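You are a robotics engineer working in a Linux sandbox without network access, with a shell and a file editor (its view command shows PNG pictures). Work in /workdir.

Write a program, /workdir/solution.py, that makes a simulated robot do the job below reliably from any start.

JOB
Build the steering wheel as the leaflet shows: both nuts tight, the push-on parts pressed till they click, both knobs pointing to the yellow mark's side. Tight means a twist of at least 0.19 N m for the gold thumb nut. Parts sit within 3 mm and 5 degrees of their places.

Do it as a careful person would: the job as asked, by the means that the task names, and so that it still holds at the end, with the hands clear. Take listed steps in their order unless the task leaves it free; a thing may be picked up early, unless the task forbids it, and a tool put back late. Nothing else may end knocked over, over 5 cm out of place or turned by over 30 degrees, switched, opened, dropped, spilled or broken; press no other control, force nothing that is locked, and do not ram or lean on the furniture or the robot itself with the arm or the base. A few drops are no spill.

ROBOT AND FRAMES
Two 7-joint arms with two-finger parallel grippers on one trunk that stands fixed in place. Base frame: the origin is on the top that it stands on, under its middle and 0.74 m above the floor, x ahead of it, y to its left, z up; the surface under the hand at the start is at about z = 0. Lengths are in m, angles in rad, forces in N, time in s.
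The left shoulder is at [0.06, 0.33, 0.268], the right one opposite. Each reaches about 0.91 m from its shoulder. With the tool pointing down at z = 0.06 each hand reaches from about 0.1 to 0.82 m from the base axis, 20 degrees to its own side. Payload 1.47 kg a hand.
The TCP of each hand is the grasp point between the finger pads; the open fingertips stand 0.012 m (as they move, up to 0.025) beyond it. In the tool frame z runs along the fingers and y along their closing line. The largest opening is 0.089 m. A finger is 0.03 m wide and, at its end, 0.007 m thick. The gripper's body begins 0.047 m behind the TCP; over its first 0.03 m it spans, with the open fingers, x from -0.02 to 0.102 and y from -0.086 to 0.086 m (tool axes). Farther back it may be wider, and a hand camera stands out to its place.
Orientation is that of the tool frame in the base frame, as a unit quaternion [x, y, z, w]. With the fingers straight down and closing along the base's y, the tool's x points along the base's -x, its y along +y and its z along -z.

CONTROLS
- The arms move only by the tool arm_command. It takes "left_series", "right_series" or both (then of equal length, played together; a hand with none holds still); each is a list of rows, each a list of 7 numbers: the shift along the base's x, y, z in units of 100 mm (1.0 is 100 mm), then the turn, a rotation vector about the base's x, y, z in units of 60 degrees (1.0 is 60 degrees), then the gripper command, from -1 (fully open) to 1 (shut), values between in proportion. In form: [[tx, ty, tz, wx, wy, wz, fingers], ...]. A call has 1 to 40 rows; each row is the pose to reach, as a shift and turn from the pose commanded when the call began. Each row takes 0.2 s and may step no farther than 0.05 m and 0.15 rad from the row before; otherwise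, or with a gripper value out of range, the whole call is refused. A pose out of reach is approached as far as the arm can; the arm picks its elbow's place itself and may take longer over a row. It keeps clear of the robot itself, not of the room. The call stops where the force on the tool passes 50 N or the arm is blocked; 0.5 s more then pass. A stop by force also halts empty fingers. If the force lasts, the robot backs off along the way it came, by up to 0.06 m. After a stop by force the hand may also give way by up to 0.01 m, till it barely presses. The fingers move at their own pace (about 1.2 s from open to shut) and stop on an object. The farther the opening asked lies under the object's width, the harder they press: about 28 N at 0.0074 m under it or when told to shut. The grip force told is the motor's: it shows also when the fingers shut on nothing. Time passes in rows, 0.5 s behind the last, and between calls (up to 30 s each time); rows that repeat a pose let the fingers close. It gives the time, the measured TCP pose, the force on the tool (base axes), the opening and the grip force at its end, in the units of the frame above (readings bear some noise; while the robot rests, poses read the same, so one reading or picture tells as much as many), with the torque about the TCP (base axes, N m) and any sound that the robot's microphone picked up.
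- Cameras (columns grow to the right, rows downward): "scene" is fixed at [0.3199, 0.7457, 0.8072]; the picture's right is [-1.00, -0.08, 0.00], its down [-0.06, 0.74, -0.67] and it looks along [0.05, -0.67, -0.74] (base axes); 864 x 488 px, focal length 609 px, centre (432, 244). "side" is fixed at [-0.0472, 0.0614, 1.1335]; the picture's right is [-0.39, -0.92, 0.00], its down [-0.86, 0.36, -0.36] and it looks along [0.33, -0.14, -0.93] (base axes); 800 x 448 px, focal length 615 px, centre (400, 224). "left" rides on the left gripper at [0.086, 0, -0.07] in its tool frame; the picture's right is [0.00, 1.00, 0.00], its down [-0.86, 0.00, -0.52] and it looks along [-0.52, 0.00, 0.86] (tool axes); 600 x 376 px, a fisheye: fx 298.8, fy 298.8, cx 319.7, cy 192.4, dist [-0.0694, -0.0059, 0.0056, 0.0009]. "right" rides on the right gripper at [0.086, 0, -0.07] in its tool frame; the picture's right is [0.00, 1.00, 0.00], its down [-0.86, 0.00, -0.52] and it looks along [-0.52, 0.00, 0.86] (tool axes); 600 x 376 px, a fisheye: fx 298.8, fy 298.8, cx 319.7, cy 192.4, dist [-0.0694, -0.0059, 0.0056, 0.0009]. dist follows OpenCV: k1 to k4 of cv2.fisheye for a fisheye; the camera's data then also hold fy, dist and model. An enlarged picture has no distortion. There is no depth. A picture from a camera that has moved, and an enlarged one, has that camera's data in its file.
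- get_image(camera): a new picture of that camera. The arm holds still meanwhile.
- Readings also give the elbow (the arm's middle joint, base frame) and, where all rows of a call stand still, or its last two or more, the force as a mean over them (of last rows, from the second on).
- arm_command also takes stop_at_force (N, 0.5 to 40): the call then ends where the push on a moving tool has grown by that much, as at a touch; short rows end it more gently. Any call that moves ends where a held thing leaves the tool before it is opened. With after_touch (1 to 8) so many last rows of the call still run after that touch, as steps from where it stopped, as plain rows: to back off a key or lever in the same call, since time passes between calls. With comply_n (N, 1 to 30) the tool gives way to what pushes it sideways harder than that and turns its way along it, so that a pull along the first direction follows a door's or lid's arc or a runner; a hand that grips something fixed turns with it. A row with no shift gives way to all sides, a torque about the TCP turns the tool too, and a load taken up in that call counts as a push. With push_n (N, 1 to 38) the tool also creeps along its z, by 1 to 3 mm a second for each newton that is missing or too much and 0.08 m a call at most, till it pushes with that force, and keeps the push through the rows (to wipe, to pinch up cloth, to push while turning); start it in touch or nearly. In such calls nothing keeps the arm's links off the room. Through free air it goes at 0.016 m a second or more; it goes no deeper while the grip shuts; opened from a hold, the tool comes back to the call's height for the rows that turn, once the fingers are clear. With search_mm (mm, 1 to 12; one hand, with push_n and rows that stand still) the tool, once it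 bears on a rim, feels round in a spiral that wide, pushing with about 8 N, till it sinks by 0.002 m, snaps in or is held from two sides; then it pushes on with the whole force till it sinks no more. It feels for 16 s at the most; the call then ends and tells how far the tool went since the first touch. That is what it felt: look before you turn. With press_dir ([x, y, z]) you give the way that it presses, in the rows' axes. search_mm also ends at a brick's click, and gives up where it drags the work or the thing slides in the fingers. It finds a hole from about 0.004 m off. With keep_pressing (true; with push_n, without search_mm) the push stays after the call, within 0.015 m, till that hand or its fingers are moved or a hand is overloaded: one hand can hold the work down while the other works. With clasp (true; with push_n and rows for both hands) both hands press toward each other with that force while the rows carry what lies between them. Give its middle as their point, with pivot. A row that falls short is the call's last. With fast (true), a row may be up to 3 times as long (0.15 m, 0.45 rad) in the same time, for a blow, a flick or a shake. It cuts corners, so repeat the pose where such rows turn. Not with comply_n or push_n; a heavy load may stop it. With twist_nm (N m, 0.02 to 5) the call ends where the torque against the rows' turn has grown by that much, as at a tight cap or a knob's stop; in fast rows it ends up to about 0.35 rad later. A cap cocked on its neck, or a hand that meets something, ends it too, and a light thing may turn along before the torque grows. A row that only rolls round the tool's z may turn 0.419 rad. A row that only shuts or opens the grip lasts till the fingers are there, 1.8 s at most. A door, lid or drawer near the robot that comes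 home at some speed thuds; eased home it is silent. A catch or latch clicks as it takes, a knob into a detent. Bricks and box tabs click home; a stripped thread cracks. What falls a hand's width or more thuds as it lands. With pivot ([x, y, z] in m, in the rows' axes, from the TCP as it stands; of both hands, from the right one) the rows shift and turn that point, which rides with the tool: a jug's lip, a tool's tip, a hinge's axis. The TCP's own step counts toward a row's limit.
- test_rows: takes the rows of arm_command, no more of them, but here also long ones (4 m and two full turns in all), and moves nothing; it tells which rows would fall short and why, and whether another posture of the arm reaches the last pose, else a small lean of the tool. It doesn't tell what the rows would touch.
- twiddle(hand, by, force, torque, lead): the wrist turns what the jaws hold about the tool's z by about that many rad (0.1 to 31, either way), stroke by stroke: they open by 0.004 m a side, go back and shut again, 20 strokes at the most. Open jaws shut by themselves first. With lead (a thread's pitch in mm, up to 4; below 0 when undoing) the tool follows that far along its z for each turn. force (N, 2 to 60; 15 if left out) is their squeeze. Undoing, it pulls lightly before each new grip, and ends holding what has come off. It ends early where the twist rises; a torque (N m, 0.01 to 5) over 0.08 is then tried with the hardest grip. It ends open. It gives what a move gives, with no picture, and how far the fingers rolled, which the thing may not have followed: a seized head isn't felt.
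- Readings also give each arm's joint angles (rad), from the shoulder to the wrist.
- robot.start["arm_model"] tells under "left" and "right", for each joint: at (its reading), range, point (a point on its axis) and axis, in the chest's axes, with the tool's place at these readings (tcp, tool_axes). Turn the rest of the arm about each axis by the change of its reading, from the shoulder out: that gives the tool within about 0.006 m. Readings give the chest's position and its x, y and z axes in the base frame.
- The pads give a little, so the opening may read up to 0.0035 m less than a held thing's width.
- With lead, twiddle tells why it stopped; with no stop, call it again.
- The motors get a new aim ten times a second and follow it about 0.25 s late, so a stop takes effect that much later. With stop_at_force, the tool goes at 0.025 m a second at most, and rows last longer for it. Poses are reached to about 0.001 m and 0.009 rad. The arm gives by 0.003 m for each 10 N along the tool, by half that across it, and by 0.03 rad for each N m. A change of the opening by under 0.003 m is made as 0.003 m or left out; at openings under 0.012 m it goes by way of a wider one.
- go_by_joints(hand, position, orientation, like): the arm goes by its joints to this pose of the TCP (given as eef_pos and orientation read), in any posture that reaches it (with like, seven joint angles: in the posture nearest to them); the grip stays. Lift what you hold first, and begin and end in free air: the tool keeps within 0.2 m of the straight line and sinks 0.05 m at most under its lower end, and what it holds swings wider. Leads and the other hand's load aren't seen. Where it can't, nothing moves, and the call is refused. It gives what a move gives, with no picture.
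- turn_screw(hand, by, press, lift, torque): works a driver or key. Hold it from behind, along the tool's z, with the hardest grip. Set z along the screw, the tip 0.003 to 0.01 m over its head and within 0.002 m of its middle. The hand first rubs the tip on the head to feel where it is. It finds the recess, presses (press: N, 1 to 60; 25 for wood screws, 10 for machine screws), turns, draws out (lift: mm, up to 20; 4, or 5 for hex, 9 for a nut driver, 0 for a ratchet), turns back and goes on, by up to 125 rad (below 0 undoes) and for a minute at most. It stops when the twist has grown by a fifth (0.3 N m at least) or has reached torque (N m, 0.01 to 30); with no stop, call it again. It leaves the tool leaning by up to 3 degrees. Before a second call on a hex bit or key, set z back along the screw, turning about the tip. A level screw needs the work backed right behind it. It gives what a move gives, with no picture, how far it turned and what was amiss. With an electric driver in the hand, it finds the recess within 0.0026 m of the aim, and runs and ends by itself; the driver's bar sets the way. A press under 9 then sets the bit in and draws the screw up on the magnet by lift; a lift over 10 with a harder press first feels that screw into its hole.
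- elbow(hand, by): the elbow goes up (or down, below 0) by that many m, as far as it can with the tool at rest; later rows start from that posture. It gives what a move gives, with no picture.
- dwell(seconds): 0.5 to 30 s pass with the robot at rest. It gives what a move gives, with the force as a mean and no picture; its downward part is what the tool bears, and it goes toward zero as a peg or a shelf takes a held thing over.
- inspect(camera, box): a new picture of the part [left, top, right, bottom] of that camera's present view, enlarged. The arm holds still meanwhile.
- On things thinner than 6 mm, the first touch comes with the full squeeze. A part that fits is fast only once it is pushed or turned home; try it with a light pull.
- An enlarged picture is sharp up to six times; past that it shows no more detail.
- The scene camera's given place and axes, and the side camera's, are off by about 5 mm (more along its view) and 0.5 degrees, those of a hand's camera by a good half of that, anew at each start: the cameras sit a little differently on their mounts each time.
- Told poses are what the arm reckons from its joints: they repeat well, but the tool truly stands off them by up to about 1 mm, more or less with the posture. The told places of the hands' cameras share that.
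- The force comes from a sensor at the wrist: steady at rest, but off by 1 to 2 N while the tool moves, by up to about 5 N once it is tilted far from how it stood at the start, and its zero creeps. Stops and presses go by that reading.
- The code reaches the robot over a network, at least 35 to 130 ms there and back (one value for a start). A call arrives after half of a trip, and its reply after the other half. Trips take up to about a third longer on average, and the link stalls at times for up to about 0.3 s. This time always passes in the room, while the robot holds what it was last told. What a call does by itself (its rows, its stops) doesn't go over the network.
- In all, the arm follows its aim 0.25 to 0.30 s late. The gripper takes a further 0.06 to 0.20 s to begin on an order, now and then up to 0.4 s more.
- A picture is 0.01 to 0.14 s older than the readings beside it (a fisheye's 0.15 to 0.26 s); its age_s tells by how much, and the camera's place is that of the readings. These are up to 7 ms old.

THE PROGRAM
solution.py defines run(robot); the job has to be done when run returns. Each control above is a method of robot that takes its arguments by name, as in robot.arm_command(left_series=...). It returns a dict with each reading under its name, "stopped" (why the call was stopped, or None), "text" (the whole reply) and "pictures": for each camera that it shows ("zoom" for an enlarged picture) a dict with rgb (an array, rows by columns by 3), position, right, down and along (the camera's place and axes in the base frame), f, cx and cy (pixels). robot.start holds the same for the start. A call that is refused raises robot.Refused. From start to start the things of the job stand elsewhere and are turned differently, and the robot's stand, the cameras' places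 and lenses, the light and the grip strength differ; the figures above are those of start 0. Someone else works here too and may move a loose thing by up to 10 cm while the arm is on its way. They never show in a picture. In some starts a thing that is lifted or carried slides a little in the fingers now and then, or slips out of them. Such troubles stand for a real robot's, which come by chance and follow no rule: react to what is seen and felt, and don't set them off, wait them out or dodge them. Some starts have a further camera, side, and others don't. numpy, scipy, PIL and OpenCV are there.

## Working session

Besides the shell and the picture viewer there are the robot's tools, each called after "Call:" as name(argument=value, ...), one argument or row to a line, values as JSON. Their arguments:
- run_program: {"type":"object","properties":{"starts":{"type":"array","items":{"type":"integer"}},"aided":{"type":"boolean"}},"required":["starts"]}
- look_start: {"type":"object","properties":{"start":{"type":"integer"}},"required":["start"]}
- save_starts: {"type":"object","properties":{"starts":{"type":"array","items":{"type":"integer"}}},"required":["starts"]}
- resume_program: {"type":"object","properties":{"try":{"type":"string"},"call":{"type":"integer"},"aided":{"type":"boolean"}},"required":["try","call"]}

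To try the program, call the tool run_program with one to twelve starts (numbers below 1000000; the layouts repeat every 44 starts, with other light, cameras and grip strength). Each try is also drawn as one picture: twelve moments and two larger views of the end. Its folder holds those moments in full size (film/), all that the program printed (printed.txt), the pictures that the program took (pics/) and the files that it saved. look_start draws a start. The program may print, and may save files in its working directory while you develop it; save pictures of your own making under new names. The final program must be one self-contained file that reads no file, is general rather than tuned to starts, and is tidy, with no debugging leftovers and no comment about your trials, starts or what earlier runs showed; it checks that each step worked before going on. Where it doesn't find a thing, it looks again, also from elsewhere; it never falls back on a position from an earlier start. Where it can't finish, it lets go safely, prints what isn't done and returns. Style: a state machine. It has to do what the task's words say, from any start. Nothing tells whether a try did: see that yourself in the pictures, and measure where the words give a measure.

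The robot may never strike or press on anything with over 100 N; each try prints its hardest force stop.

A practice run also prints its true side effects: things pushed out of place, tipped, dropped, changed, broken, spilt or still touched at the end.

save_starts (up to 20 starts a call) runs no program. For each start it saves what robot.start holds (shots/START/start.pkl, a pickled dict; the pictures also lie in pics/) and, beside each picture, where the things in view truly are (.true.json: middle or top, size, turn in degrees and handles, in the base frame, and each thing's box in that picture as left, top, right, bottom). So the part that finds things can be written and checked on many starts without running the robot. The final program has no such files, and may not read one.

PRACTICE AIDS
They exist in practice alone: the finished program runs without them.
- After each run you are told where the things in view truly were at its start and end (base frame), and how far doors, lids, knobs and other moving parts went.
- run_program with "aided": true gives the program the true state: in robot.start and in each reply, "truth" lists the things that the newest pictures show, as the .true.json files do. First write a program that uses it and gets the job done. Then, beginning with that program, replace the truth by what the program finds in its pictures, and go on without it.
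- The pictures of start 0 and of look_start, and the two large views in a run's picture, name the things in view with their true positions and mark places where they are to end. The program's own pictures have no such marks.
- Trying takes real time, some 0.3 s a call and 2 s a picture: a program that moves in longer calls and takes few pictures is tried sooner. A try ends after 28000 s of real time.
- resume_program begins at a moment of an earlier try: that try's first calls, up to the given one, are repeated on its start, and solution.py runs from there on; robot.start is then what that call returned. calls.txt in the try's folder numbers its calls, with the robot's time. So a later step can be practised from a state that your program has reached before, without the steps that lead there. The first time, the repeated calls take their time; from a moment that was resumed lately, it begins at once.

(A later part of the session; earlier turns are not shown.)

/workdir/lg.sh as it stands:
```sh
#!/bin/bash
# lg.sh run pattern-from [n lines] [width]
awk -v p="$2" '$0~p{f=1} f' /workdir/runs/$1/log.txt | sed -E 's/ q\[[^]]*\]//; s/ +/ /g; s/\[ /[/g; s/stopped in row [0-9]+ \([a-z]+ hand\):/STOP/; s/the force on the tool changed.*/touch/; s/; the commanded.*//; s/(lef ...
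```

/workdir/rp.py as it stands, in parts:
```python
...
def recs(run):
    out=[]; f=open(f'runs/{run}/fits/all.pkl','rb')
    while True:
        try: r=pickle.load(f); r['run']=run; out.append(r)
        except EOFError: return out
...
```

```bash
cd /workdir && ./lg.sh 035_start74 "== SURVEY" 90 200 | grep -v "hue fails" | cut -c1-170
```

```text
== SURVEY None None t0 real 0
 1 t2 a1 l [378.3 267. 358.3] y0.1 l-0.1 g54.7 F[0.2 0. 0.2] 
 fit #3 sh1.00 su0.85 ev33 other [352.3 269. 441.7] y-179.9 t179.9
 4 t4 a1 r [448.3 -114.6 284. ] y-0.1 l-0.0 g54.7 F[0. 0. 0.1] 
 fit #6 sh1.00 su0.83 ev30 other [424.3 -115.9 368. ] y179.9 t180.0
 settle #7 sh1.00 su0.79 ev738 wheel [331.7 -20.2 44. ] y-89.8 t0.0 ERR [0.7 -0.2 -0. ] y0.2 T0
 fit #8 sh1.00 su0.85 ev1120 wheel [331.5 -20.7 44. ] y-89.9 t0.1 ERR [0.5 -0.7 0. ] y0.1 T0
 settle #7 sh0.50 su0.59 ev122 leaflet [609. -72.2 132.7] y-90.5 t55.0 ERR [1. -16.2 -0.3] y0.5 T0
 rests #9 sh0.95 su0.68 ev496 face plate [374. -261.5 7.5] y-158.6 t0.1 ERR [3. -2.5 -0.5] y0.4 T0
 NOTED face plate [374. -261.5 7.5] y-158.6 t0.1 ERR [3. -2.5 -0.5] y0.4 T0
 rests #10 sh1.00 su0.86 ev865 circuit board [350.6 207.1 6. ] y1.3 t0.1 ERR [0.6 0.1 0. ] y0.3 T0
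 NOTED circuit board [350.6 207.1 6. ] y1.3 t0.1 ERR [0.6 0.1 0. ] y0.3 T0
 rests #11 sh1.00 su0.99 ev295 hand grip [276.2 409.5 10. ] y18.7 t0.0 ERR [0.2 -1.5 0. ] y179.7 T0
 NOTED hand grip [276.2 409.5 10. ] y18.7 t0.0 ERR [0.2 -1.5 0. ] y179.7 T0
 rests #12 sh1.00 su0.99 ev542 display [450.5 64.9 10.1] y111.3 t0.0 ERR [1.5 -0.1 0.1] y0.3 T0
 rests #12 sh1.00 su0.11 ev-169 light bar [446.6 62. 5.5] y21.3 t90.0 ERR [65.6 -293. -0.5] y-16.7 T90
 NOTED display [450.5 64.9 10.1] y111.3 t0.0 ERR [1.5 -0.1 0.1] y0.3 T0
 rests #13 sh1.00 su0.88 ev118 light bar [380.9 354.4 5.5] y-142.1 t90.0 ERR [-0.1 -0.6 -0.5] y179.9 T90
 rests #13 sh1.00 su0.25 ev-90 display [382.7 354.2 21. ] y37.8 t90.0 ERR [-66.3 289.2 11. ] y-73.2 T0
 NOTED light bar [380.9 354.4 5.5] y-142.1 t90.0 ERR [-0.1 -0.6 -0.5] y179.9 T90
 rests #14 sh1.00 su0.86 ev100 purple knob [636.4 238.1 9.1] y-125.7 t0.0 ERR [1.4 0.1 0.1] y-0.7 T0
 pointing purple knob [636.4 238.1 9.1] y-124.3 t0.0 ERR [1.4 0.1 0.1] y0.7 T0
 NOTED purple knob [636.4 238.1 9.1] y-124.3 t0.0 ERR [1.4 0.1 0.1] y0.7 T0
 rests #15 sh1.00 su1.00 ev90 green cap [226. -42.9 6.5] y1.6 t0.0 ERR [2. -0.9 -0.5] y-58.4 T0
 NOTED green cap [226. -42.9 6.5] y1.6 t0.0 ERR [2. -0.9 -0.5] y-58.4 T0
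 settle #16 sh0.50 su0.60 ev146 leaflet [609. -72.6 132.7] y-90.5 t55.0 ERR [1. -16.6 -0.3] y0.5 T0
 settle #17 sh0.57 su0.55 ev83 leaflet [607.2 -60.2 132.7] y-91.3 t55.0 ERR [-0.8 -4.2 -0.3] y-0.3 T0
 rests #18 sh1.00 su0.99 ev347 hand grip [365.1 -488.2 10. ] y-102.8 t0.0 ERR [-2.9 7.8 0. ] y-0.8 T0
 NOTED hand grip [365.1 -488.2 10. ] y-102.8 t0.0 ERR [-2.9 7.8 0. ] y-0.8 T0
 rests #19 sh1.00 su0.30 ev-33 orange knob [517.7 -305.1 9.1] y112.0 t180.0 ERR [-86.3 3.9 0.1] y73.0 T0
 pointing orange knob [517.7 -305.1 9.1] y-84.9 t0.0 ERR [-86.3 3.9 0.1] y-123.9 T0
 rests #20 sh1.00 su0.53 ev5 orange knob [505.4 -403.3 10.3] y115.0 t90.0 ERR [-98.6 -94.3 1.3] y76.0 T0
 rests #21 sh0.00 su0.00 ev0 orange knob [601.4 -307.2 9.1] y40.7 t0.0 ERR [-2.6 1.8 0.1] y1.7 T0
 pointing orange knob [601.4 -307.2 9.1] y40.7 t0.0 ERR [-2.6 1.8 0.1] y1.7 T0
 rests #22 sh1.00 su0.34 ev-31 thumb nut [518.5 -308.3 12. ] y150.0 t90.0 ERR [337.5 -128.3 4. ] y-33.0 T0
 rests #23 sh1.00 su0.93 ev66 red cap [507.5 -407. 6.5] y-1.6 t0.0 ERR [-2.5 4. -0.5] y-95.6 T0
 NOTED red cap [507.5 -407. 6.5] y-1.6 t0.0 ERR [-2.5 4. -0.5] y-95.6 T0
 rests #24 sh1.00 su0.93 ev92 yellow cap [520.4 -310. 6.5] y1.3 t0.0 ERR [-2.6 2. -0.5] y-103.7 T0
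 rests #24 sh1.00 su0.32 ev-34 thumb nut [518.6 -307.7 12. ] y145.7 t90.0 ERR [337.6 -127.7 4. ] y-37.3 T0
 NOTED yellow cap [520.4 -310. 6.5] y1.3 t0.0 ERR [-2.6 2. -0.5] y-103.7 T0
 25 t35 go_b0 r [406.3 -129.7 360.1] y-150.1 l20.0 g54.7 F[0.4 -0.2 -0.1] 
 settle #27 sh0.47 su0.61 ev153 leaflet [606.6 -67.2 132.7] y-91.2 t55.0 ERR [-1.4 -11.2 -0.3] y-0.2 T0
 rests #28 sh1.00 su0.63 ev22 orange knob [181.8 -181.1 10.3] y-86.8 t90.0 ERR [-422.2 127.9 1.3] y-125.8 T0
 rests #29 sh1.00 su0.38 ev-23 orange knob [142.2 182.7 9.1] y-9.2 t180.0 ERR [-461.8 491.7 0.1] y-48.2 T0
 rests #30 sh0.31 su0.95 ev36 orange knob [603.1 -315.3 9.1] y-126.8 t0.0 ERR [-0.9 -6.3 0.1] y-165.8 T0
 rests #31 sh1.00 su0.90 ev66 thumb nut [181.6 -181.3 7.5] y0.5 t0.0 ERR [0.6 -1.3 -0.5] y177.5 T0
 rests #31 sh1.00 su0.51 ev1 yellow cap [179.4 -183.1 9.5] y-59.6 t90.0 ERR [-343.6 128.9 2.5] y-164.6 T0
 NOTED thumb nut [181.6 -181.3 7.5] y0.5 t0.0 ERR [0.6 -1.3 -0.5] y177.5 T0
 rests #32 sh1.00 su0.93 ev87 thumb nut [141.5 184. 12. ] y46.2 t90.0 ERR [7.5 -5. 4. ] y-63.8 T0
 rests #32 sh1.00 su0.48 ev-4 yellow cap [141.9 185. 9.5] y-120.3 t90.0 ERR [-381.1 497. 2.5] y134.7 T0
 NOTED thumb nut [141.5 184. 12. ] y46.2 t90.0 ERR [7.5 -5. 4. ] y-63.8 T0
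 33 t45 go_b0 r [275.9 -455.5 360.2] y-120.0 l19.8 g54.7 F[0.4 0.1 -0.1] 
 settle #35 sh0.00 su0.00 ev0 leaflet [602.5 -20.3 132.7] y-89.9 t55.0
 rests #36 sh1.00 su0.96 ev130 orange knob [607.6 -315. 9.1] y39.9 t0.0 ERR [3.6 -6. 0.1] y0.9 T0
 pointing orange knob [607.6 -315. 9.1] y39.1 t0.0 ERR [3.6 -6. 0.1] y0.1 T0
 rests #36 sh1.00 su0.36 ev-27 thumb nut [606.8 -315.5 7.5] y-4.5 t0.0 ERR [425.8 -135.5 -0.5] y172.5 T0
 NOTED orange knob [607.6 -315. 9.1] y39.1 t0.0 ERR [3.6 -6. 0.1] y0.1 T0
 rests #37 sh1.00 su0.92 ev84 blue cap [224.4 -360.6 6.5] y-1.6 t0.0 ERR [3.4 -2.6 -0.5] y45.4 T0
 NOTED blue cap [224.4 -360.6 6.5] y-1.6 t0.0 ERR [3.4 -2.6 -0.5] y45.4 T0
 eye [array([-0.3, -2.2, -1.1]), array([1.6, 1.4, -0.5])] missing [] (array([-0.6, -0.4]), array([0.6, 0.4]))
== CHOOSE None None t46 real 203
== PLAN circuit board (0, 0) t46 real 203
 plan left cost 1.1 turn 0.0 open 28 from [-178.7 0. ] to [333.6 -20.8 77.8] [90.1 -0. ] 0.1s
== APPROACH circuit board (0, 0) t46 real 203
 38 t51 go_b0 r [184.5 -546.9 480.1] y119.9 l-0.1 g54.7 F[0.3 0.1 -0.4] 
 39 t55 go_b0 l [350.6 211.3 118.1] y-178.7 l0.1 g54.7 F[-0.1 -0.3 0.1] 
 40 t56 a1 l [350.4 211.3 118. ] y-178.7 l0.1 g50.0 F[0. 0. 0.] 
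 recognise #42 sh0.98 su0.87 ev826 circuit board [348.9 206.9 6. ] y1.3 t0.1 ERR [-1.1 -0.1 0. ] y0.3 T0
 43 t59 a1 l [350.5 211.2 118. ] y-178.7 l0.1 g28.0 F[0. 0.1 0.1] 
 44 t60 a2 l [349. 210.8 62.1] y-178.7 l0.0 g28.0 F[-0.4 0.2 -0.1] 
 recognise #46 sh0.91 su0.84 ev705 circuit board [348.6 206.7 6. ] y1.4 t0.1 ERR [-1.4 -0.3 0. ] y0.4 T0
== GRASP circuit board (0, 0) t61 real 232
 48 t63 a1 l [348.4 210.9 53.2] y-178.7 l0.1 g28.0 F[-0.6 0. -0.2] 
 49 t65 a7 l [348.4 211.1 27.6] y-178.7 l0.1 g28.0 F[-0.2 0.4 0. ] {'sf': 5}
 50 t66 a1 l [348.3 211.1 27.5] y-178.7 l0.1 g12.0 F[-0.5 0.3 0.5] 
 51 t67 a3 l [348.4 211. 53.9] y-178.7 l0.2 g12.0 F[-0.4 0. -0.8] 
== CARRY circuit board (0, 0) t67 real 244
 53 t71 a15 l [333.4 -21.2 114.8] y90.0 l0.0 g12.0 F[-0.3 -0.1 -0.9] 
== ALIGN circuit board (0, 0) t71 real 253
 pinpoint #55 sh0.39 su0.79 ev383 wheel [329.5 -19.6 44. ] y-89.8 t0.1 ERR [-1.5 0.4 -0. ] y0.2 T0
 in_fingers #55 sh0.85 su0.82 ev597 circuit board [328.9 -21.9 93. ] y-89.8 t0.1 ERR [-0.1 0.1 -0. ] y0.2 T0
 56 t74 a1 l [331.8 -17.7 114.2] y90.2 l-0.0 g12.0 F[0. -0.2 -0.6] 
 pinpoint #58 sh0.43 su0.77 ev381 wheel [329.5 -19.6 44.2] y-89.8 t0.2 ERR [-1.5 0.4 0.2] y0.2 T0
 in_fingers #58 sh0.85 su0.77 ev515 circuit board [327.3 -19.1 92.5] y-89.8 t0.1 ERR [-0.7 0.9 -0.5] y0.2 T0
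 59 t77 a1 l [331.9 -18. 114.4] y90.2 l-0.0 g12.0 F[-0.1 -0.2 -0.6] 
== INSERT circuit board (0, 0) t77 real 272
 60 t82 a22 l [331.8 -18.6 77.5] y90.2 l0.2 g12.0 F[0. 0.1 0.3] {'sf': 3} STOP touch
== FASTEN circuit board (0, 0) t82 real 283
 61 t84 a1 l [332. -17.9 77.3] y90.2 l0.2 g17.2 F[-0.1 -0.4 -0.2] 
```

```bash
cd /workdir && grep -n "^==\|RAISED\|plan \|recognise\|NOTED" runs/035_start74/log.txt | sed -n '/red cap/,$p' | cut -c1-170 | head -100; cat rp.py
```

```text
37:      NOTED red cap [ 507.5 -407.     6.5] y-1.6 t0.0 ERR [-2.5  4.  -0.5] y-95.6 T0
40:      NOTED yellow cap [ 520.4 -310.     6.5] y1.3 t0.0 ERR [-2.6  2.  -0.5] y-103.7 T0
49:      NOTED thumb nut [ 181.6 -181.3    7.5] y0.5 t0.0 ERR [ 0.6 -1.3 -0.5] y177.5 T0
52:      NOTED thumb nut [141.5 184.   12. ] y46.2 t90.0 ERR [ 7.5 -5.   4. ] y-63.8 T0
58:      NOTED orange knob [ 607.6 -315.     9.1] y39.1 t0.0 ERR [ 3.6 -6.   0.1] y0.1 T0
60:      NOTED blue cap [ 224.4 -360.6    6.5] y-1.6 t0.0 ERR [ 3.4 -2.6 -0.5] y45.4 T0
62:== CHOOSE None None t46 real 203
63:== PLAN circuit board (0, 0) t46 real 203
64:   plan left cost 1.1 turn 0.0 open 28 from [-178.7    0. ] to [333.6 -20.8  77.8] [90.1 -0. ] 0.1s
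65:== APPROACH circuit board (0, 0) t46 real 203
69:      recognise #42 sh0.98 su0.87 ev826 circuit board [348.9 206.9   6. ] y1.3 t0.1 ERR [-1.1 -0.1  0. ] y0.3 T0
72:      recognise #46 sh0.91 su0.84 ev705 circuit board [348.6 206.7   6. ] y1.4 t0.1 ERR [-1.4 -0.3  0. ] y0.4 T0
73:== GRASP circuit board (0, 0) t61 real 232
78:== CARRY circuit board (0, 0) t67 real 244
80:== ALIGN circuit board (0, 0) t71 real 253
87:== INSERT circuit board (0, 0) t77 real 272
89:== FASTEN circuit board (0, 0) t82 real 283
93:== CHECK circuit board (0, 0) t85 real 289
97:== CHOOSE circuit board (0, 0) t88 real 295
98:== PLAN light bar (0, 44) t88 real 295
99:   plan left cost 1.8 turn None open 72 from [-52.1 -25. ] to [427.8 329.6  23.5] [-82.1  57.9] 0.7s
100:== APPROACH light bar (0, 44) t88 real 296
103:      recognise #70 sh1.00 su0.94 ev184 light bar [381.3 353.4   5.5] y37.9 t90.0 ERR [ 0.3 -1.6 -0.5] y-0.1 T90
104:== PLAN light bar (0, 44) t95 real 315
105:   plan left cost 1.5 turn None open 72 from [127.9 -35. ] to [422.1 370.6  25.3] [97.9 47.9] 0.6s
106:== APPROACH light bar (0, 44) t95 real 315
108:      recognise #73 sh1.00 su0.87 ev190 light bar [378.8 356.2   5.5] y37.9 t90.0 ERR [-2.2  1.2 -0.5] y-0.1 T90
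110:      recognise #76 sh1.00 su0.83 ev171 light bar [378.7 356.9   5.5] y37.9 t90.0 ERR [-2.3  1.9 -0.5] y-0.1 T90
111:== GRASP light bar (0, 44) t107 real 348
116:== SET_DOWN light bar (0, 44) t115 real 364
121:      recognise #88 sh1.00 su0.94 ev222 light bar [424.7 350.6  10.2] y6.5 t0.0 ERR [-0.3 -0.4  0.2] y0.5 T0
122:== PLAN light bar (0, 44) t127 real 401
123:   plan left cost 2.8 turn 0.0 open 72 from [96.5  0. ] to [363.8 -19.3  80.3] [ 0.1 -0. ] 0.2s
124:== APPROACH light bar (0, 44) t127 real 401
127:      recognise #92 sh1.00 su0.91 ev207 light bar [424.5 351.8  10.2] y6.6 t0.0 ERR [-0.5  0.8  0.2] y0.6 T0
129:      recognise #95 sh1.00 su0.96 ev235 light bar [424.3 352.   10.2] y6.6 t0.0 ERR [-0.7  1.   0.2] y0.6 T0
130:== GRASP light bar (0, 44) t141 real 431
135:== CARRY light bar (0, 44) t149 real 449
137:== ALIGN light bar (0, 44) t154 real 468
141:== INSERT light bar (0, 44) t157 real 479
143:== FASTEN light bar (0, 44) t160 real 494
147:== CHECK light bar (0, 44) t163 real 502
150:== PRESS light bar (0, 44) t164 real 507
157:== CHECK light bar (0, 44) t173 real 532
161:== CHOOSE light bar (0, 44) t176 real 540
162:== PLAN display (0, 12) t176 real 540
163:   plan left cost 1.3 turn 0.0 open 74 from [21.3  0. ] to [339.4 -19.9  79.8] [-179.9   -0. ] 0.0s
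164:== APPROACH display (0, 12) t176 real 540
167:      recognise #124 sh1.00 su0.99 ev545 display [449.3  65.5  10.1] y111.3 t0.1 ERR [0.3 0.5 0.1] y0.3 T0
169:      recognise #127 sh1.00 su0.99 ev540 display [449.2  65.7  10.1] y111.4 t0.1 ERR [0.2 0.7 0.1] y0.4 T0
170:== GRASP display (0, 12) t186 real 569
175:== CARRY display (0, 12) t194 real 590
177:== ALIGN display (0, 12) t202 real 617
181:== INSERT display (0, 12) t205 real 629
183:== FASTEN display (0, 12) t208 real 640
187:== CHECK display (0, 12) t211 real 648
190:== PRESS display (0, 12) t212 real 652
197:== CHECK display (0, 12) t220 real 677
201:== CHOOSE display (0, 12) t223 real 685
202:== PLAN face plate (0, 0) t223 real 685
203:   plan right cost 2.2 turn 0.0 open 42 from [-158.6   -0. ] to [292.8 -19.7  94.9] [-89.8  -0. ] 0.1s
204:== APPROACH face plate (0, 0) t223 real 685
210:      recognise #159 sh0.98 su0.97 ev1151 face plate [ 371.9 -261.8    7.5] y-159.0 t0.2 ERR [ 0.9 -2.8 -0.5] y0.0 T0
213:      recognise #163 sh0.94 su0.95 ev1054 face plate [ 371.8 -261.6    7.5] y-159.0 t0.4 ERR [ 0.8 -2.6 -0.5] y0.0 T0
214:== GRASP face plate (0, 0) t239 real 724
219:== CARRY face plate (0, 0) t245 real 740
221:== ALIGN face plate (0, 0) t249 real 752
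228:== INSERT face plate (0, 0) t256 real 778
230:== FASTEN face plate (0, 0) t259 real 790
234:== CHECK face plate (0, 0) t262 real 798
238:== CHOOSE face plate (0, 0) t264 real 805
239:== PLAN thumb nut (66, -40) t264 real 805
240:   plan right cost 0.5 turn None open 39 from [-104.5  -30. ] to [ 326.7 -249.5   30.5] [-164.5  -30. ] 2.2s
241:== APPROACH thumb nut (66, -40) t264 real 807
243:      recognise #186 sh1.00 su0.93 ev102 thumb nut [ 182.5 -181.     7.5] y2.3 t0.0 ERR [ 1.5 -1.  -0.5] y179.3 T0
246:      recognise #190 sh1.00 su0.95 ev106 thumb nut [ 182.2 -180.4    7.5] y1.4 t0.0 ERR [ 1.2 -0.4 -0.5] y178.4 T0
247:== GRASP thumb nut (66, -40) t274 real 830
252:== SET_DOWN thumb nut (66, -40) t280 real 846
258:      recognise #203 sh1.00 su0.94 ev104 thumb nut [ 325.9 -252.7    7.5] y-59.0 t0.0 ERR [ 0.9 -3.7 -0.5] y177.0 T0
259:== PLAN thumb nut (66, -40) t292 real 887
260:   plan right cost 1.2 turn 0.7853981633974483 open 39 from [-104.4   -0. ] to [289.6 -87.4 100.9] [-90.3  -0. ] 0.5s
261:== APPROACH thumb nut (66, -40) t292 real 887
263:      recognise #206 sh1.00 su0.94 ev100 thumb nut [ 326.8 -250.5    7.5] y-60.6 t0.0 ERR [ 1.8 -1.5 -0.5] y175.4 T0
266:      recognise #210 sh1.00 su0.96 ev103 thumb nut [ 326.4 -250.1    7.5] y-59.9 t0.0 ERR [ 1.4 -1.1 -0.5] y176.1 T0
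267:== GRASP thumb nut (66, -40) t300 real 907
272:== CARRY thumb nut (66, -40) t306 real 923
274:== ALIGN thumb nut (66, -40) t310 real 934
278:== INSERT thumb nut (66, -40) t313 real 947
281:== FASTEN thumb nut (66, -40) t322 real 1010
288:== CHECK thumb nut (66, -40) t445 real 1584
292:== CHOOSE thumb nut (66, -40) t447 real 1591
293:== PLAN thumb nut (-66, -40) t447 real 1591
294:   plan left cost 1.9 turn None open 39 from [136.2 -15. ] to [309.4 209.8  26. ] [46.2 60.5] 0.6s
295:== APPROACH thumb nut (-66, -40) t447 real 1592
300:      recognise #235 sh1.00 su0.94 ev98 thumb nut [132.4 189.5   7.5] y-0.8 t0.0 ERR [-1.6  0.5 -0.5] y-110.8 T0
301:== PLAN thumb nut (-66, -40) t459 real 1617
302:   plan left cost 0.7 turn None open 39 from [121.2 -30. ] to [150.9  73.5  30.5] [121.2 -30. ] 2.2s
303:== APPROACH thumb nut (-66, -40) t459 real 1620
305:      recognise #238 sh1.00 su0.88 ev92 thumb nut [132.6 190.2   7.5] y46.7 t0.0 ERR [-1.4  1.2 -0.5] y-63.3 T0
308:      recognise #242 sh1.00 su0.92 ev97 thumb nut [132.4 190.5   7.5] y48.8 t0.0 ERR [-1.6  1.5 -0.5] y-61.2 T0
from dev import *
import time
MOD={k.name:k.model for k in KINDS}; MOD.update(wheel=WHEEL,leaflet=LEAFLET,stand=STAND); KN={k.name:k for k in KINDS}
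def recs(run):
    out=[]; f=open(f'runs/{run}/fits/all.pkl','rb')
    while True:
        try: r=pickle.load(f); r['run']=run; out.append(r)
        except EOFError: return out
def un(x):
    if isinstance(x,tuple): return Body(MOD[x[0]],x[1]) if x[0] else None
    if isinstance(x,list): return [y for y in map(un,x) if y is not None]
    return KN[x] if isinstance(x,str) else x
def rview(r):
    p=dict(r['cam'],rgb=cv2.imread(f"runs/{r['run']}/fits/{r['call']:04d}.png")[...,::-1])
    return View(p,r['eye']-np.array(p['position']),[Body(hand_model(r['gap']),r['tool'])],r['hue'])
def redo(r): return getattr(S,r['fn'])(rview(r),*un(r['args']))
def others(r):
    a=un(r['args']); return next((x for x in a if isinstance(x,list)),[])
if __name__=='__main__':
    out=[]
    for a in sys.argv[1:]:
        run,calls=a.split(':'); R=recs(run)
        for c in map(int,calls.split(',')):
            rs=[r for r in R if r['call']==c and r['result'][0]]
            if not rs: out.append(cv2.resize(cv2.imread(glob.glob(f'runs/{run}/pics/{c:03d}_*.png')[0]),(600,600))); continue
            v=rview(rs[0]); out.append(cv2.resize(draw(v,[un(r['result']) for r in rs],others(rs[-1]),1,text=f"{run} {c} {rs[0]['state']}"),(600,600)))
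    mont('v/a.png',out,min(3,len(out)))
```

```bash
cd /workdir && grep -n "== CHOOSE red\|== PLAN red" runs/035_start74/log.txt | head -2; awk '/== PLAN red cap/{f=1} f' runs/035_start74/log.txt | grep -v "hue fails" | sed 's/q\[[^]]*\]//' | cut -c1-165 | head -150
```

```text
481:== PLAN red cap (-58, 36) t793 real 2865
502:== PLAN red cap (-58, 36) t813 real 2927
== PLAN red cap (-58, 36) t793 real 2865
   plan right cost 1.5 turn 1.5707963267948966 open 35 from [-91.6   0. ] to [363.5  39.1  98.9] [-90.  -0.] 0.2s
== APPROACH red cap (-58, 36) t793 real 2865
    378 t796 go_b0 l [454.1 336.7 327.3] y158.2 l-1.2 g50.4 F[ 0.3 -0.2  0.4]  
    379 t798 go_b0 l [184.5 546.7 480. ] y-120.0 l-0.2 g50.4 F[ 0.2 -0.6  0.5]  
    380 t801 go_b0 r [ 507.5 -406.3  117.9] y-91.6 l-0.1 g49.6 F[0.1 0.3 0.2]  
      recognise #382 sh1.00 su0.18 ev-43 red cap [ 503.  -417.5    6.5] y-0.4 t0.0 ERR [-6.  42.5 -0.5] y-76.4 T0
== FIND red cap (-58, 36) t802 real 2887
      settle #383 sh0.00 su0.00 ev0 leaflet [600.5 -18.7 132.7] y-90.0 t55.0 ERR [ 41.5 211.3  -0.3] y-9.0 T0
      recognise #384 sh0.15 su0.92 ev12 red cap [ 402.3 -509.4    9.5] y76.9 t90.0 ERR [-106.7  -49.4    2.5] y0.9 T0
      recognise #385 sh0.00 su0.00 ev0 red cap [ 370.3 -497.5    6.5] y0.0 t0.0 ERR [-138.7  -37.5   -0.5] y-76.0 T0
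      recognise #386 sh0.00 su0.00 ev0 red cap [ 392.2 -496.     6.5] y0.0 t0.0 ERR [-116.8  -36.    -0.5] y-76.0 T0
    387 t806 go_b0 r [ 489.  -442.3  229. ] y-120.0 l19.9 g49.6 F[ 0.1 -0.5  0.1]  
      settle #389 sh0.00 su0.00 ev0 leaflet [600.5 -18.7 132.7] y-90.0 t55.0 ERR [ 41.5 211.3  -0.3] y-9.0 T0
      recognise #390 sh0.54 su0.33 ev-12 red cap [ 412.3 -511.6    9.5] y-91.7 t90.0 ERR [-96.7 -51.6   2.5] y-167.7 T0
      recognise #391 sh1.00 su0.60 ev20 red cap [ 510.6 -461.9    6.5] y-1.5 t0.0 ERR [ 1.6 -1.9 -0.5] y-77.5 T0
      recognise #392 sh0.64 su0.60 ev11 red cap [ 420.3 -504.7    9.5] y82.8 t90.0 ERR [-88.7 -44.7   2.5] y6.8 T0
    393 t812 go_b0 r [ 468.1 -408.4  227.6] y180.0 l19.8 g49.6 F[ 0.2  0.1 -0.1]  
      settle #395 sh0.47 su0.31 ev-224 leaflet [530.1 -56.9 132.7] y-81.4 t55.0 ERR [-28.9 173.1  -0.3] y-0.4 T0
      recognise #396 sh1.00 su0.65 ev30 red cap [ 508.4 -462.9    6.5] y-1.5 t0.0 ERR [-0.6 -2.9 -0.5] y-77.5 T0
      NOTED red cap [ 508.4 -462.9    6.5] y-1.5 t0.0 ERR [-0.6 -2.9 -0.5] y-77.5 T0
== PLAN red cap (-58, 36) t813 real 2927
   plan right cost 1.5 turn 1.5707963267948966 open 35 from [-91.5  -0. ] to [363.5  39.1  98.9] [-90.  -0.] 0.2s
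== APPROACH red cap (-58, 36) t813 real 2928
    397 t817 go_b0 r [ 508.5 -463.1  118.5] y-91.6 l0.2 g49.6 F[ 0.2  0.2 -0.2]  
      recognise #399 sh1.00 su0.46 ev-5 red cap [ 510.6 -459.5    6.5] y-0.8 t0.0 ERR [ 1.6  0.5 -0.5] y-76.8 T0
== FIND red cap (-58, 36) t818 real 2939
      settle #400 sh0.00 su0.00 ev0 leaflet [600.5 -18.7 132.7] y-90.0 t55.0 ERR [ 41.5 211.3  -0.3] y-9.0 T0
      recognise #401 sh0.20 su0.83 ev15 red cap [ 320.9 -491.3    6.5] y0.5 t0.0 ERR [-188.1  -31.3   -0.5] y-75.5 T0
      recognise #402 sh0.52 su0.37 ev-9 red cap [ 412.9 -510.9    9.5] y-90.4 t90.0 ERR [-96.1 -50.9   2.5] y-166.4 T0
      recognise #403 sh1.00 su0.47 ev-4 red cap [ 510.7 -459.6    6.5] y-1.0 t0.0 ERR [ 1.7  0.4 -0.5] y-77.0 T0
    404 t822 go_b0 r [ 490.  -497.6  227.9] y-119.9 l20.0 g49.6 F[ 0.1  0.1 -0.4]  
      settle #406 sh0.00 su0.00 ev0 leaflet [600.5 -18.7 132.7] y-90.0 t55.0 ERR [ 41.5 211.3  -0.3] y-9.0 T0
      recognise #407 sh0.40 su0.61 ev6 red cap [ 325.7 -491.5    9.5] y-105.9 t90.0 ERR [-183.3  -31.5    2.5] y178.1 T0
      recognise #408 sh1.00 su0.82 ev62 red cap [ 510.9 -461.9    6.5] y0.7 t0.0 ERR [ 1.9 -1.9 -0.5] y-75.3 T0
      NOTED red cap [ 510.9 -461.9    6.5] y0.7 t0.0 ERR [ 1.9 -1.9 -0.5] y-75.3 T0
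== PLAN red cap (-58, 36) t824 real 2963
   plan right cost 1.5 turn -4.45058959258554 open 35 from [-104.3   -0. ] to [363.5  39.1  98.9] [-90.  -0.] 0.2s
== APPROACH red cap (-58, 36) t824 real 2963
    409 t826 go_b0 r [ 510.7 -461.3  117.6] y-104.3 l0.2 g49.6 F[-0.1  0.3 -0.4]  
      recognise #411 sh1.00 su0.45 ev-11 red cap [ 510.8 -460.5    6.5] y-1.2 t0.0 ERR [ 1.8 -0.5 -0.5] y-77.2 T0
== FIND red cap (-58, 36) t828 real 2972
      settle #412 sh0.00 su0.00 ev0 leaflet [600.5 -18.7 132.7] y-90.0 t55.0 ERR [ 41.5 211.3  -0.3] y-9.0 T0
      recognise #413 sh0.27 su0.81 ev12 red cap [ 331.2 -492.2    9.5] y-103.9 t90.0 ERR [-177.8  -32.2    2.5] y-179.9 T0
      recognise #414 sh0.27 su0.76 ev10 red cap [ 396.1 -507.7    9.5] y-104.0 t90.0 ERR [-112.9  -47.7    2.5] y-180.0 T0
      recognise #415 sh0.00 su0.00 ev0 red cap [ 409.2 -502.8    6.5] y0.0 t0.0 ERR [-99.8 -42.8  -0.5] y-76.0 T0
    416 t832 go_b0 r [ 492.2 -496.3  228.4] y-120.1 l20.2 g49.6 F[ 0.1 -0.2 -0.5]  
      settle #418 sh0.00 su0.00 ev0 leaflet [600.5 -18.7 132.7] y-90.0 t55.0 ERR [ 41.5 211.3  -0.3] y-9.0 T0
      recognise #419 sh0.40 su0.57 ev4 red cap [ 325.3 -491.5    9.5] y-105.9 t90.0 ERR [-183.7  -31.5    2.5] y178.1 T0
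      recognise #420 sh1.00 su0.80 ev58 red cap [ 511.  -462.1    6.5] y1.3 t0.0 ERR [ 2.  -2.1 -0.5] y-74.7 T0
      NOTED red cap [ 511.  -462.1    6.5] y1.3 t0.0 ERR [ 2.  -2.1 -0.5] y-74.7 T0
== PLAN red cap (-58, 36) t833 real 2994
   plan right cost 1.5 turn -4.45058959258554 open 35 from [-103.7   -0. ] to [363.5  39.1  98.9] [-90.  -0.] 0.2s
== APPROACH red cap (-58, 36) t833 real 2994
    421 t836 go_b0 r [ 510.9 -462.1  117.6] y-104.0 l-0.2 g49.6 F[ 0.2  0.3 -0.3]  
      recognise #423 sh1.00 su0.43 ev-10 red cap [ 511.  -459.8    6.5] y-0.5 t0.0 ERR [ 2.   0.2 -0.5] y-76.5 T0
== FIND red cap (-58, 36) t837 real 3002
      settle #424 sh0.00 su0.00 ev0 leaflet [600.5 -18.7 132.7] y-90.0 t55.0 ERR [ 41.5 211.3  -0.3] y-9.0 T0
      recognise #425 sh0.26 su0.80 ev11 red cap [ 352.3 -497.2    9.5] y-102.4 t90.0 ERR [-156.7  -37.2    2.5] y-178.4 T0
      recognise #426 sh0.00 su0.00 ev0 red cap [ 407.2 -505.8    6.5] y0.0 t0.0 ERR [-101.8  -45.8   -0.5] y-76.0 T0
      recognise #427 sh0.39 su0.56 ev3 red cap [ 409.  -510.6    9.5] y-101.3 t90.0 ERR [-100.   -50.6    2.5] y-177.3 T0
    428 t841 go_b0 r [ 492.6 -496.8  228.2] y-120.2 l20.2 g49.6 F[ 0.3  0.3 -0.2]  
      settle #430 sh0.00 su0.00 ev0 leaflet [600.5 -18.7 132.7] y-90.0 t55.0 ERR [ 41.5 211.3  -0.3] y-9.0 T0
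      recognise #431 sh0.40 su0.59 ev5 red cap [ 325.3 -491.3    9.5] y-105.9 t90.0 ERR [-183.7  -31.3    2.5] y178.1 T0
      recognise #432 sh1.00 su0.81 ev60 red cap [ 511.  -461.9    6.5] y1.6 t0.0 ERR [ 2.  -1.9 -0.5] y-74.4 T0
      NOTED red cap [ 511.  -461.9    6.5] y1.6 t0.0 ERR [ 2.  -1.9 -0.5] y-74.4 T0
== PLAN red cap (-58, 36) t842 real 3026
   plan right cost 1.5 turn -2.356194490192345 open 35 from [46.6 -0. ] to [363.5  39.1  98.9] [-180.   -0.] 0.2s
== APPROACH red cap (-58, 36) t842 real 3026
    433 t849 go_b0 r [ 510.8 -462.2  118. ] y46.7 l-0.2 g49.6 F[ 0.   0.2 -0.1]  
      recognise #435 sh1.00 su0.90 ev81 red cap [ 507.1 -459.9    6.5] y1.9 t0.0 ERR [-1.9  0.1 -0.5] y-74.1 T0
    436 t852 arm_1 r [ 511.  -462.1  118.2] y46.7 l-0.3 g34.9 F[ 0.   0.3 -0.1]  
    437 t853 arm_2 r [ 506.5 -460.1   63.1] y46.7 l-0.3 g34.9 F[0.1 0.2 0.1]  
      recognise #439 sh1.00 su0.93 ev87 red cap [ 507.2 -460.6    6.5] y0.6 t0.0 ERR [-1.8 -0.6 -0.5] y-75.4 T0
== GRASP red cap (-58, 36) t854 real 3050
    441 t855 arm_1 r [ 507.3 -460.1   53.8] y46.7 l-0.2 g34.9 F[0.3 0.3 0. ]  
    442 t857 arm_7 r [ 507.8 -460.8   45.4] y46.7 l-0.2 g34.9 F[ 0.   0.2 -0.1]  {'stop_at_force': 5} stopped in row 5 (right hand): the force on the tool changed by
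    443 t858 arm_1 r [ 506.9 -460.5   47.4] y46.7 l-0.3 g34.9 F[ 0.2  0.1 -0.3]  
   RAISED Blocked ['grasp:1863']
== BLOCKED red cap (-58, 36) t858 real 3058
    444 t861 arm_3 r [ 507.4 -460.6  110.4] y46.7 l-0.3 g34.9 F[ 0.2  0.  -0.1]  {'stop_at_force': 20}
== PLAN red cap (-58, 36) t861 real 3064
   plan right cost 1.5 turn -4.45058959258554 open 35 from [-103.4    0. ] to [363.5  39.1  98.9] [-90.  -0.] 0.2s
== APPROACH red cap (-58, 36) t861 real 3064
    445 t866 go_b0 r [ 507.2 -460.5  117.7] y-103.2 l-0.0 g34.9 F[ 0.3 -0.1 -0.3]  
    446 t867 arm_1 r [ 507.2 -460.5  117.7] y-103.3 l-0.0 g49.6 F[ 0.2 -0.1 -0.3]  
      recognise #448 sh1.00 su0.89 ev79 red cap [ 510.9 -460.7    6.5] y-0.7 t0.0 ERR [ 1.9 -0.7 -0.5] y-75.7 T0
    449 t870 arm_1 r [ 507.2 -460.5  117.6] y-103.3 l-0.0 g34.9 F[ 0.3 -0.1 -0.4]  
    450 t871 arm_2 r [ 510.6 -460.7   63.2] y-103.2 l-0.0 g34.9 F[ 0.   0.2 -0.2]  
      recognise #452 sh1.00 su0.71 ev41 red cap [ 510.7 -460.4    6.5] y0.5 t0.0 ERR [ 1.7 -0.4 -0.5] y-74.5 T0
== GRASP red cap (-58, 36) t872 real 3092
    454 t874 arm_1 r [ 509.9 -460.7   53.9] y-103.2 l-0.0 g34.9 F[ 0.3  0.2 -0.2]  
    455 t876 arm_7 r [ 510.7 -461.    37.1] y-103.2 l0.3 g34.9 F[0.  0.2 0.9]  {'stop_at_force': 5} stopped in row 7 (right hand): the force on the tool changed by a
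    456 t877 arm_1 r [ 510.4 -460.8   38.2] y-103.2 l0.3 g34.9 F[ 0.3  0.2 -0.3]  
   RAISED Blocked ['grasp:1863']
== BLOCKED red cap (-58, 36) t877 real 3102
    457 t880 arm_3 r [ 510.  -460.3  109.8] y-103.2 l0.3 g34.9 F[ 0.   0.1 -0.3]  {'stop_at_force': 20}
== PLAN red cap (-58, 36) t880 real 3109
   plan right cost 1.5 turn 1.832595714594046 open 35 from [-73.4  -0. ] to [363.5  39.1  98.9] [-60.  -0.] 0.2s
== APPROACH red cap (-58, 36) t880 real 3109
    458 t882 go_b0 r [ 511.1 -460.   117.2] y-73.4 l-0.0 g34.9 F[ 0.4  0.1 -0.2]  
    459 t883 arm_1 r [ 511.1 -460.1  117.5] y-73.4 l-0.0 g49.6 F[ 0.3  0.2 -0.2]  
      recognise #461 sh1.00 su0.89 ev79 red cap [ 510.5 -459.7    6.5] y2.1 t0.0 ERR [ 1.5  0.3 -0.5] y-72.9 T0
    462 t886 arm_1 r [ 511.1 -460.1  117.5] y-73.4 l-0.0 g34.9 F[ 0.3  0.1 -0.1]  
    463 t887 arm_2 r [ 510.8 -460.4   62.6] y-73.4 l-0.0 g34.9 F[ 0.2  0.1 -0.2]  
      recognise #465 sh1.00 su0.93 ev87 red cap [ 509.8 -459.8    6.5] y1.7 t0.0 ERR [ 0.8  0.2 -0.5] y-73.3 T0
== GRASP red cap (-58, 36) t888 real 3129
    467 t890 arm_1 r [ 509.8 -459.9   53.5] y-73.4 l-0.0 g34.9 F[ 0.1  0.2 -0.4]  
    468 t892 arm_7 r [ 510.7 -460.3   37.1] y-73.4 l-0.0 g34.9 F[ 0.  -0.1  0.9]  {'stop_at_force': 5} stopped in row 7 (right hand): the force on the tool changed b
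    469 t893 arm_1 r [ 509.5 -459.8   38.2] y-73.3 l-0.0 g34.9 F[ 0.   0.1 -0.3]  
   RAISED Blocked ['grasp:1863']
== BLOCKED red cap (-58, 36) t893 real 3140
    470 t896 arm_3 r [ 509.3 -459.9  109.6] y-73.4 l-0.0 g34.9 F[ 0.2  0.2 -0.4]  {'stop_at_force': 20}
== PLAN red cap (-58, 36) t896 real 3147
   plan right cost 1.5 turn -4.4505895925855405 open 35 from [-133.4    0. ] to [363.5  39.1  98.9] [-120.   -0.] 0.2s
== APPROACH red cap (-58, 36) t896 real 3147
    471 t898 go_b0 r [ 509.6 -459.8  117.7] y-133.6 l0.0 g34.9 F[ 0.2  0.1 -0.3]  
    472 t900 arm_1 r [ 509.7 -459.6  117.8] y-133.5 l0.0 g49.6 F[ 0.2 -0.1 -0.3]  
      recognise #474 sh1.00 su0.78 ev57 red cap [ 510.5 -461.8    6.5] y1.5 t0.0 ERR [ 1.5 -1.8 -0.5] y-73.5 T0
    475 t903 arm_1 r [ 509.7 -459.6  117.8] y-133.5 l0.0 g34.9 F[ 0.2  0.  -0.3]  
    476 t904 arm_2 r [ 510.  -462.2   62.4] y-133.5 l0.1 g34.9 F[-0.1  0.1 -0.2]  
      recognise #478 sh1.00 su0.82 ev64 red cap [ 510.5 -461.1    6.5] y0.0 t0.0 ERR [ 1.5 -1.1 -0.5] y-75.0 T0
== GRASP red cap (-58, 36) t905 real 3169
    480 t906 arm_1 r [ 510.3 -461.2   54.2] y-133.3 l0.3 g34.9 F[-0.6  0.2  0.8]  
    481 t908 arm_7 r [ 510.1 -461.4   37.3] y-133.3 l0.1 g34.9 F[-0.1  0.1 -0.1]  {'stop_at_force': 5} stopped in row 6 (right hand): the force on the tool changed b
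    482 t909 arm_1 r [ 510.1 -461.4   39.3] y-133.3 l0.1 g34.9 F[ 0.1 -0.1 -0.3]  
   RAISED Blocked ['grasp:1863']
== BLOCKED red cap (-58, 36) t909 real 3178
    483 t912 arm_3 r [ 510.3 -460.9  110.7] y-133.3 l0.2 g34.9 F[ 0.   0.2 -0.5]  {'stop_at_force': 20}
== PLAN red cap (-58, 36) t912 real 3185
   plan right cost 1.5 turn -2.356194490192345 open 35 from [76.6  0. ] to [363.5  39.1  98.9] [-150.   -0.] 0.3s
== APPROACH red cap (-58, 36) t912 real 3185
    484 t917 go_b0 r [ 510.6 -461.6  117.8] y76.6 l0.2 g34.9 F[-0.1  0.1 -0.3]  
    485 t918 arm_1 r [ 510.7 -461.5  117.8] y76.6 l0.2 g49.6 F[-0.1  0.  -0.3]  
      recognise #487 sh1.00 su0.91 ev83 red cap [ 506.9 -461.2    6.5] y0.8 t0.0 ERR [-2.1 -1.2 -0.5] y-74.2 T0
    488 t921 arm_1 r [ 510.7 -461.5  117.8] y76.6 l0.2 g34.9 F[-0.1  0.1 -0.4]  
    489 t922 arm_2 r [ 506.9 -461.    63.2] y76.6 l0.2 g34.9 F[0. 0. 0.]  
      recognise #491 sh1.00 su0.96 ev92 red cap [ 507.3 -461.8    6.5] y1.1 t0.0 ERR [-1.7 -1.8 -0.5] y-73.9 T0
== GRASP red cap (-58, 36) t923 real 3208
    493 t924 arm_1 r [ 507.1 -461.3   54.3] y76.6 l0.2 g34.9 F[ 0.1 -0.1 -0.3]  
    494 t926 arm_7 r [ 507.7 -461.4   37.4] y76.6 l0.2 g34.9 F[0.  0.  0.1]  {'stop_at_force': 5} stopped in row 7 (right hand): the force on the tool changed by as 
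    495 t927 arm_1 r [ 507.7 -461.7   38.4] y76.6 l0.2 g34.9 F[-0.1 -0.2 -0.3]  
   RAISED Blocked ['grasp:1863']
== BLOCKED red cap (-58, 36) t927 real 3218
    496 t931 arm_3 r [ 507.1 -461.4  109.7] y76.6 l0.2 g34.9 F[0.1 0.1 0.1]  {'stop_at_force': 20}
== PLAN red cap (-58, 36) t931 real 3225
== FINISH red cap (-58, 36) t931 real 3225
    497 t933 go_b0 r [ 184.6 -546.8  480.5] y120.0 l0.1 g34.9 F[ 0.   0.1 -0.4]  
```

```bash
cd /workdir && python3 rp.py 035_start74:399,411,435,448,452 2>&1 | tail -3
```

```text
(no output)
```

View /workdir/v/a.png

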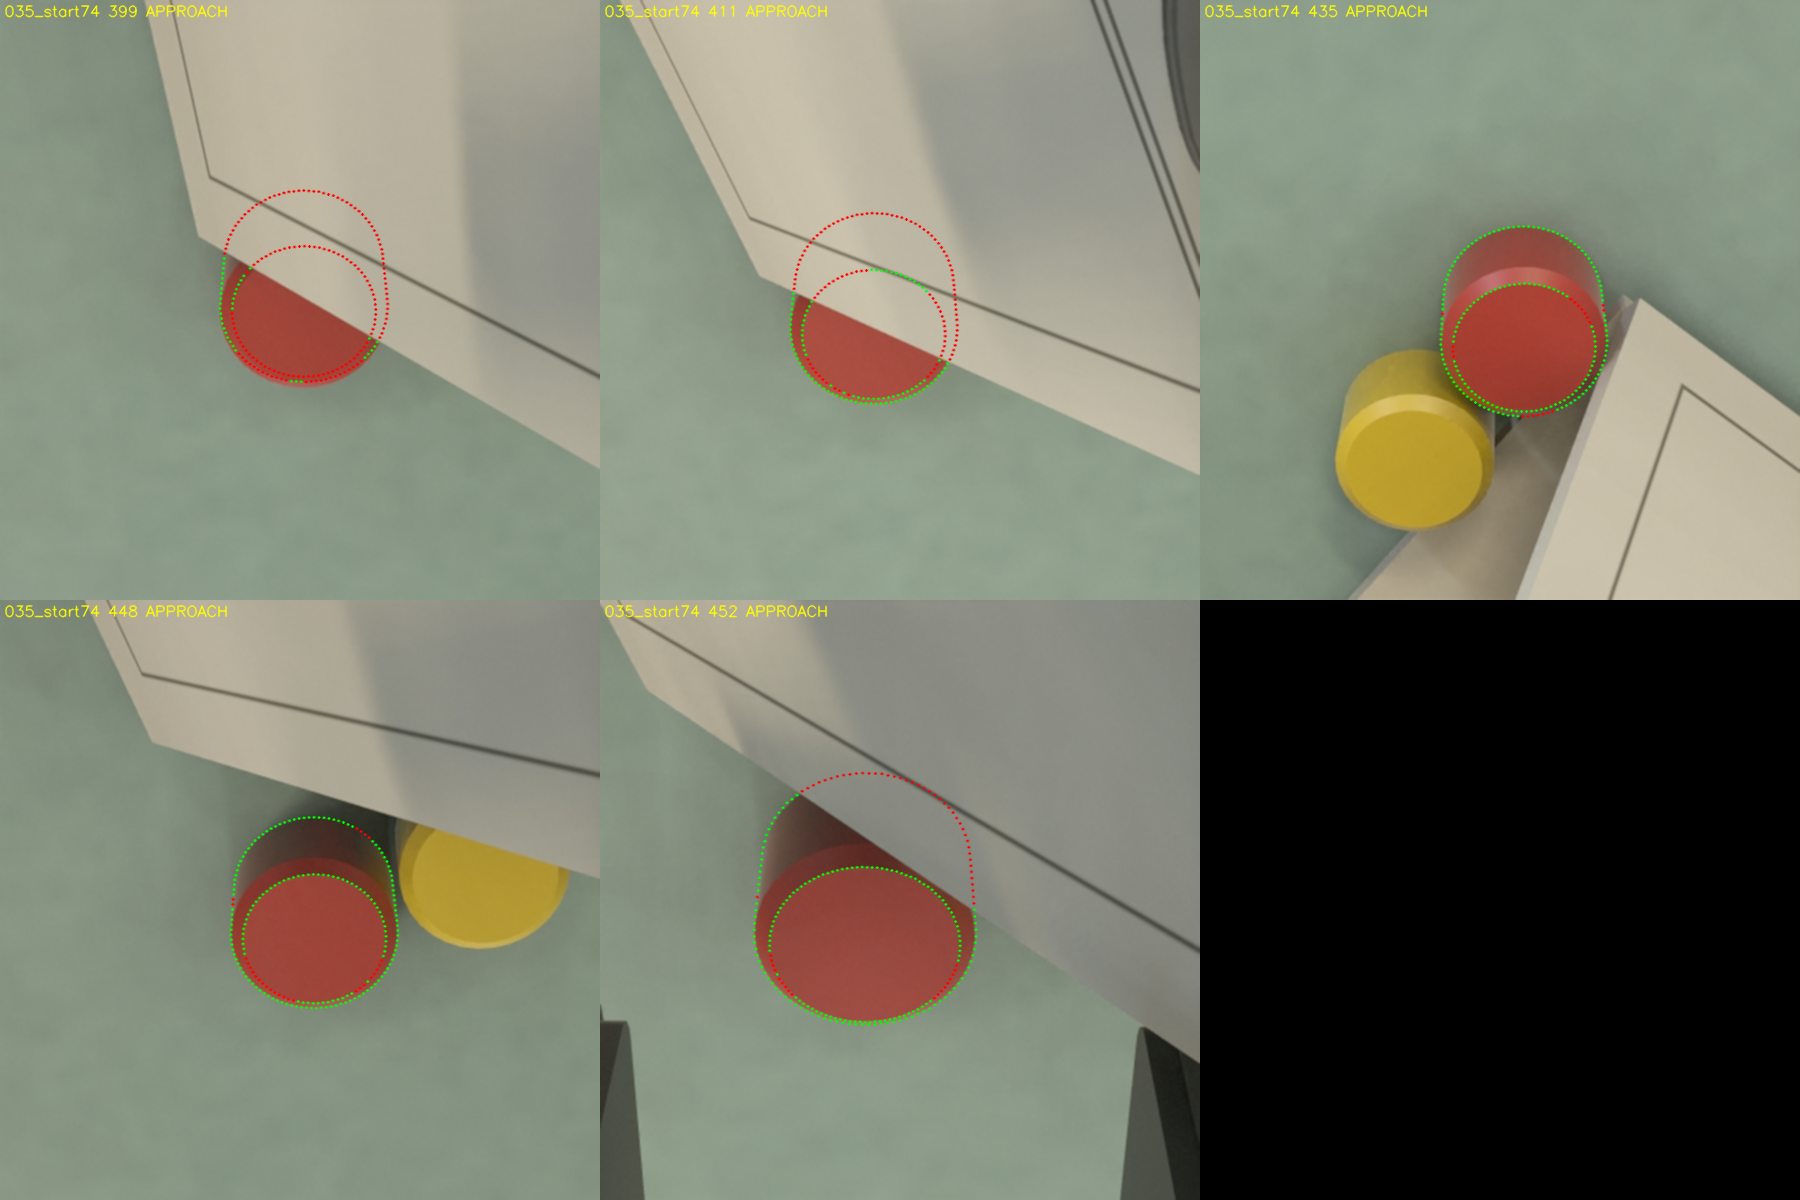

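```bash
cd /workdir && ls runs/035_start74 && cat runs/035_start74/printed.txt | tail -5 && python3 - <<'E'
from rp import *
R=recs('035_start74')
last={}
for r in R:
    for t in r['truth'] or []:
        if any(k in t['name'] for k in ('leaflet','red button','yellow','orange','purple')):
            c=np.round(np.array(t['centre'])*1e3)
            if t['name'] not in last or np.abs(c-last[t['name']]).max()>2:
                print(r['call'],r['state'],t['name'],c,t['yaw'],t['tilt']); last[t['name']]=c
E
```

```text
calls.txt
film
film.png
fits
log.txt
pics
printed.txt
solution.py
Not mounted: red cap, yellow cap, green cap, blue cap, hand grip, hand grip
3 SURVEY orange knob [ 604. -309.    9.] 39.0 0
3 SURVEY purple knob [635. 238.   9.] -125.0 0
3 SURVEY red button cap [ 510. -411.    7.] 94.0 0
3 SURVEY yellow button cap [ 523. -312.    7.] 105.0 0
3 SURVEY leaflet [608. -56. 133.] -91.0 0
303 SET_DOWN orange knob [ 601. -372.    9.] 40.0 0
321 ALIGN orange knob [294.  15.  99.] -89.0 0
330 CHECK orange knob [295.  14.  81.] -89.0 0
359 ALIGN purple knob [296. -57.  98.] -91.0 0
359 ALIGN red button cap [ 509. -460.    7.] 76.0 0
359 ALIGN yellow button cap [ 529. -457.    7.] 120.0 0
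359 ALIGN leaflet [ 555. -232.  133.] -82.0 0
367 CHECK purple knob [295. -56.  81.] -91.0 0
382 APPROACH leaflet [ 559. -230.  133.] -81.0 0
448 APPROACH leaflet [ 556. -213.  133.] -80.0 0
474 APPROACH leaflet [ 559. -211.  133.] -80.0 0
478 APPROACH leaflet [ 568. -210.  133.] -77.0 0
487 APPROACH leaflet [ 576. -208.  133.] -75.0 0
```

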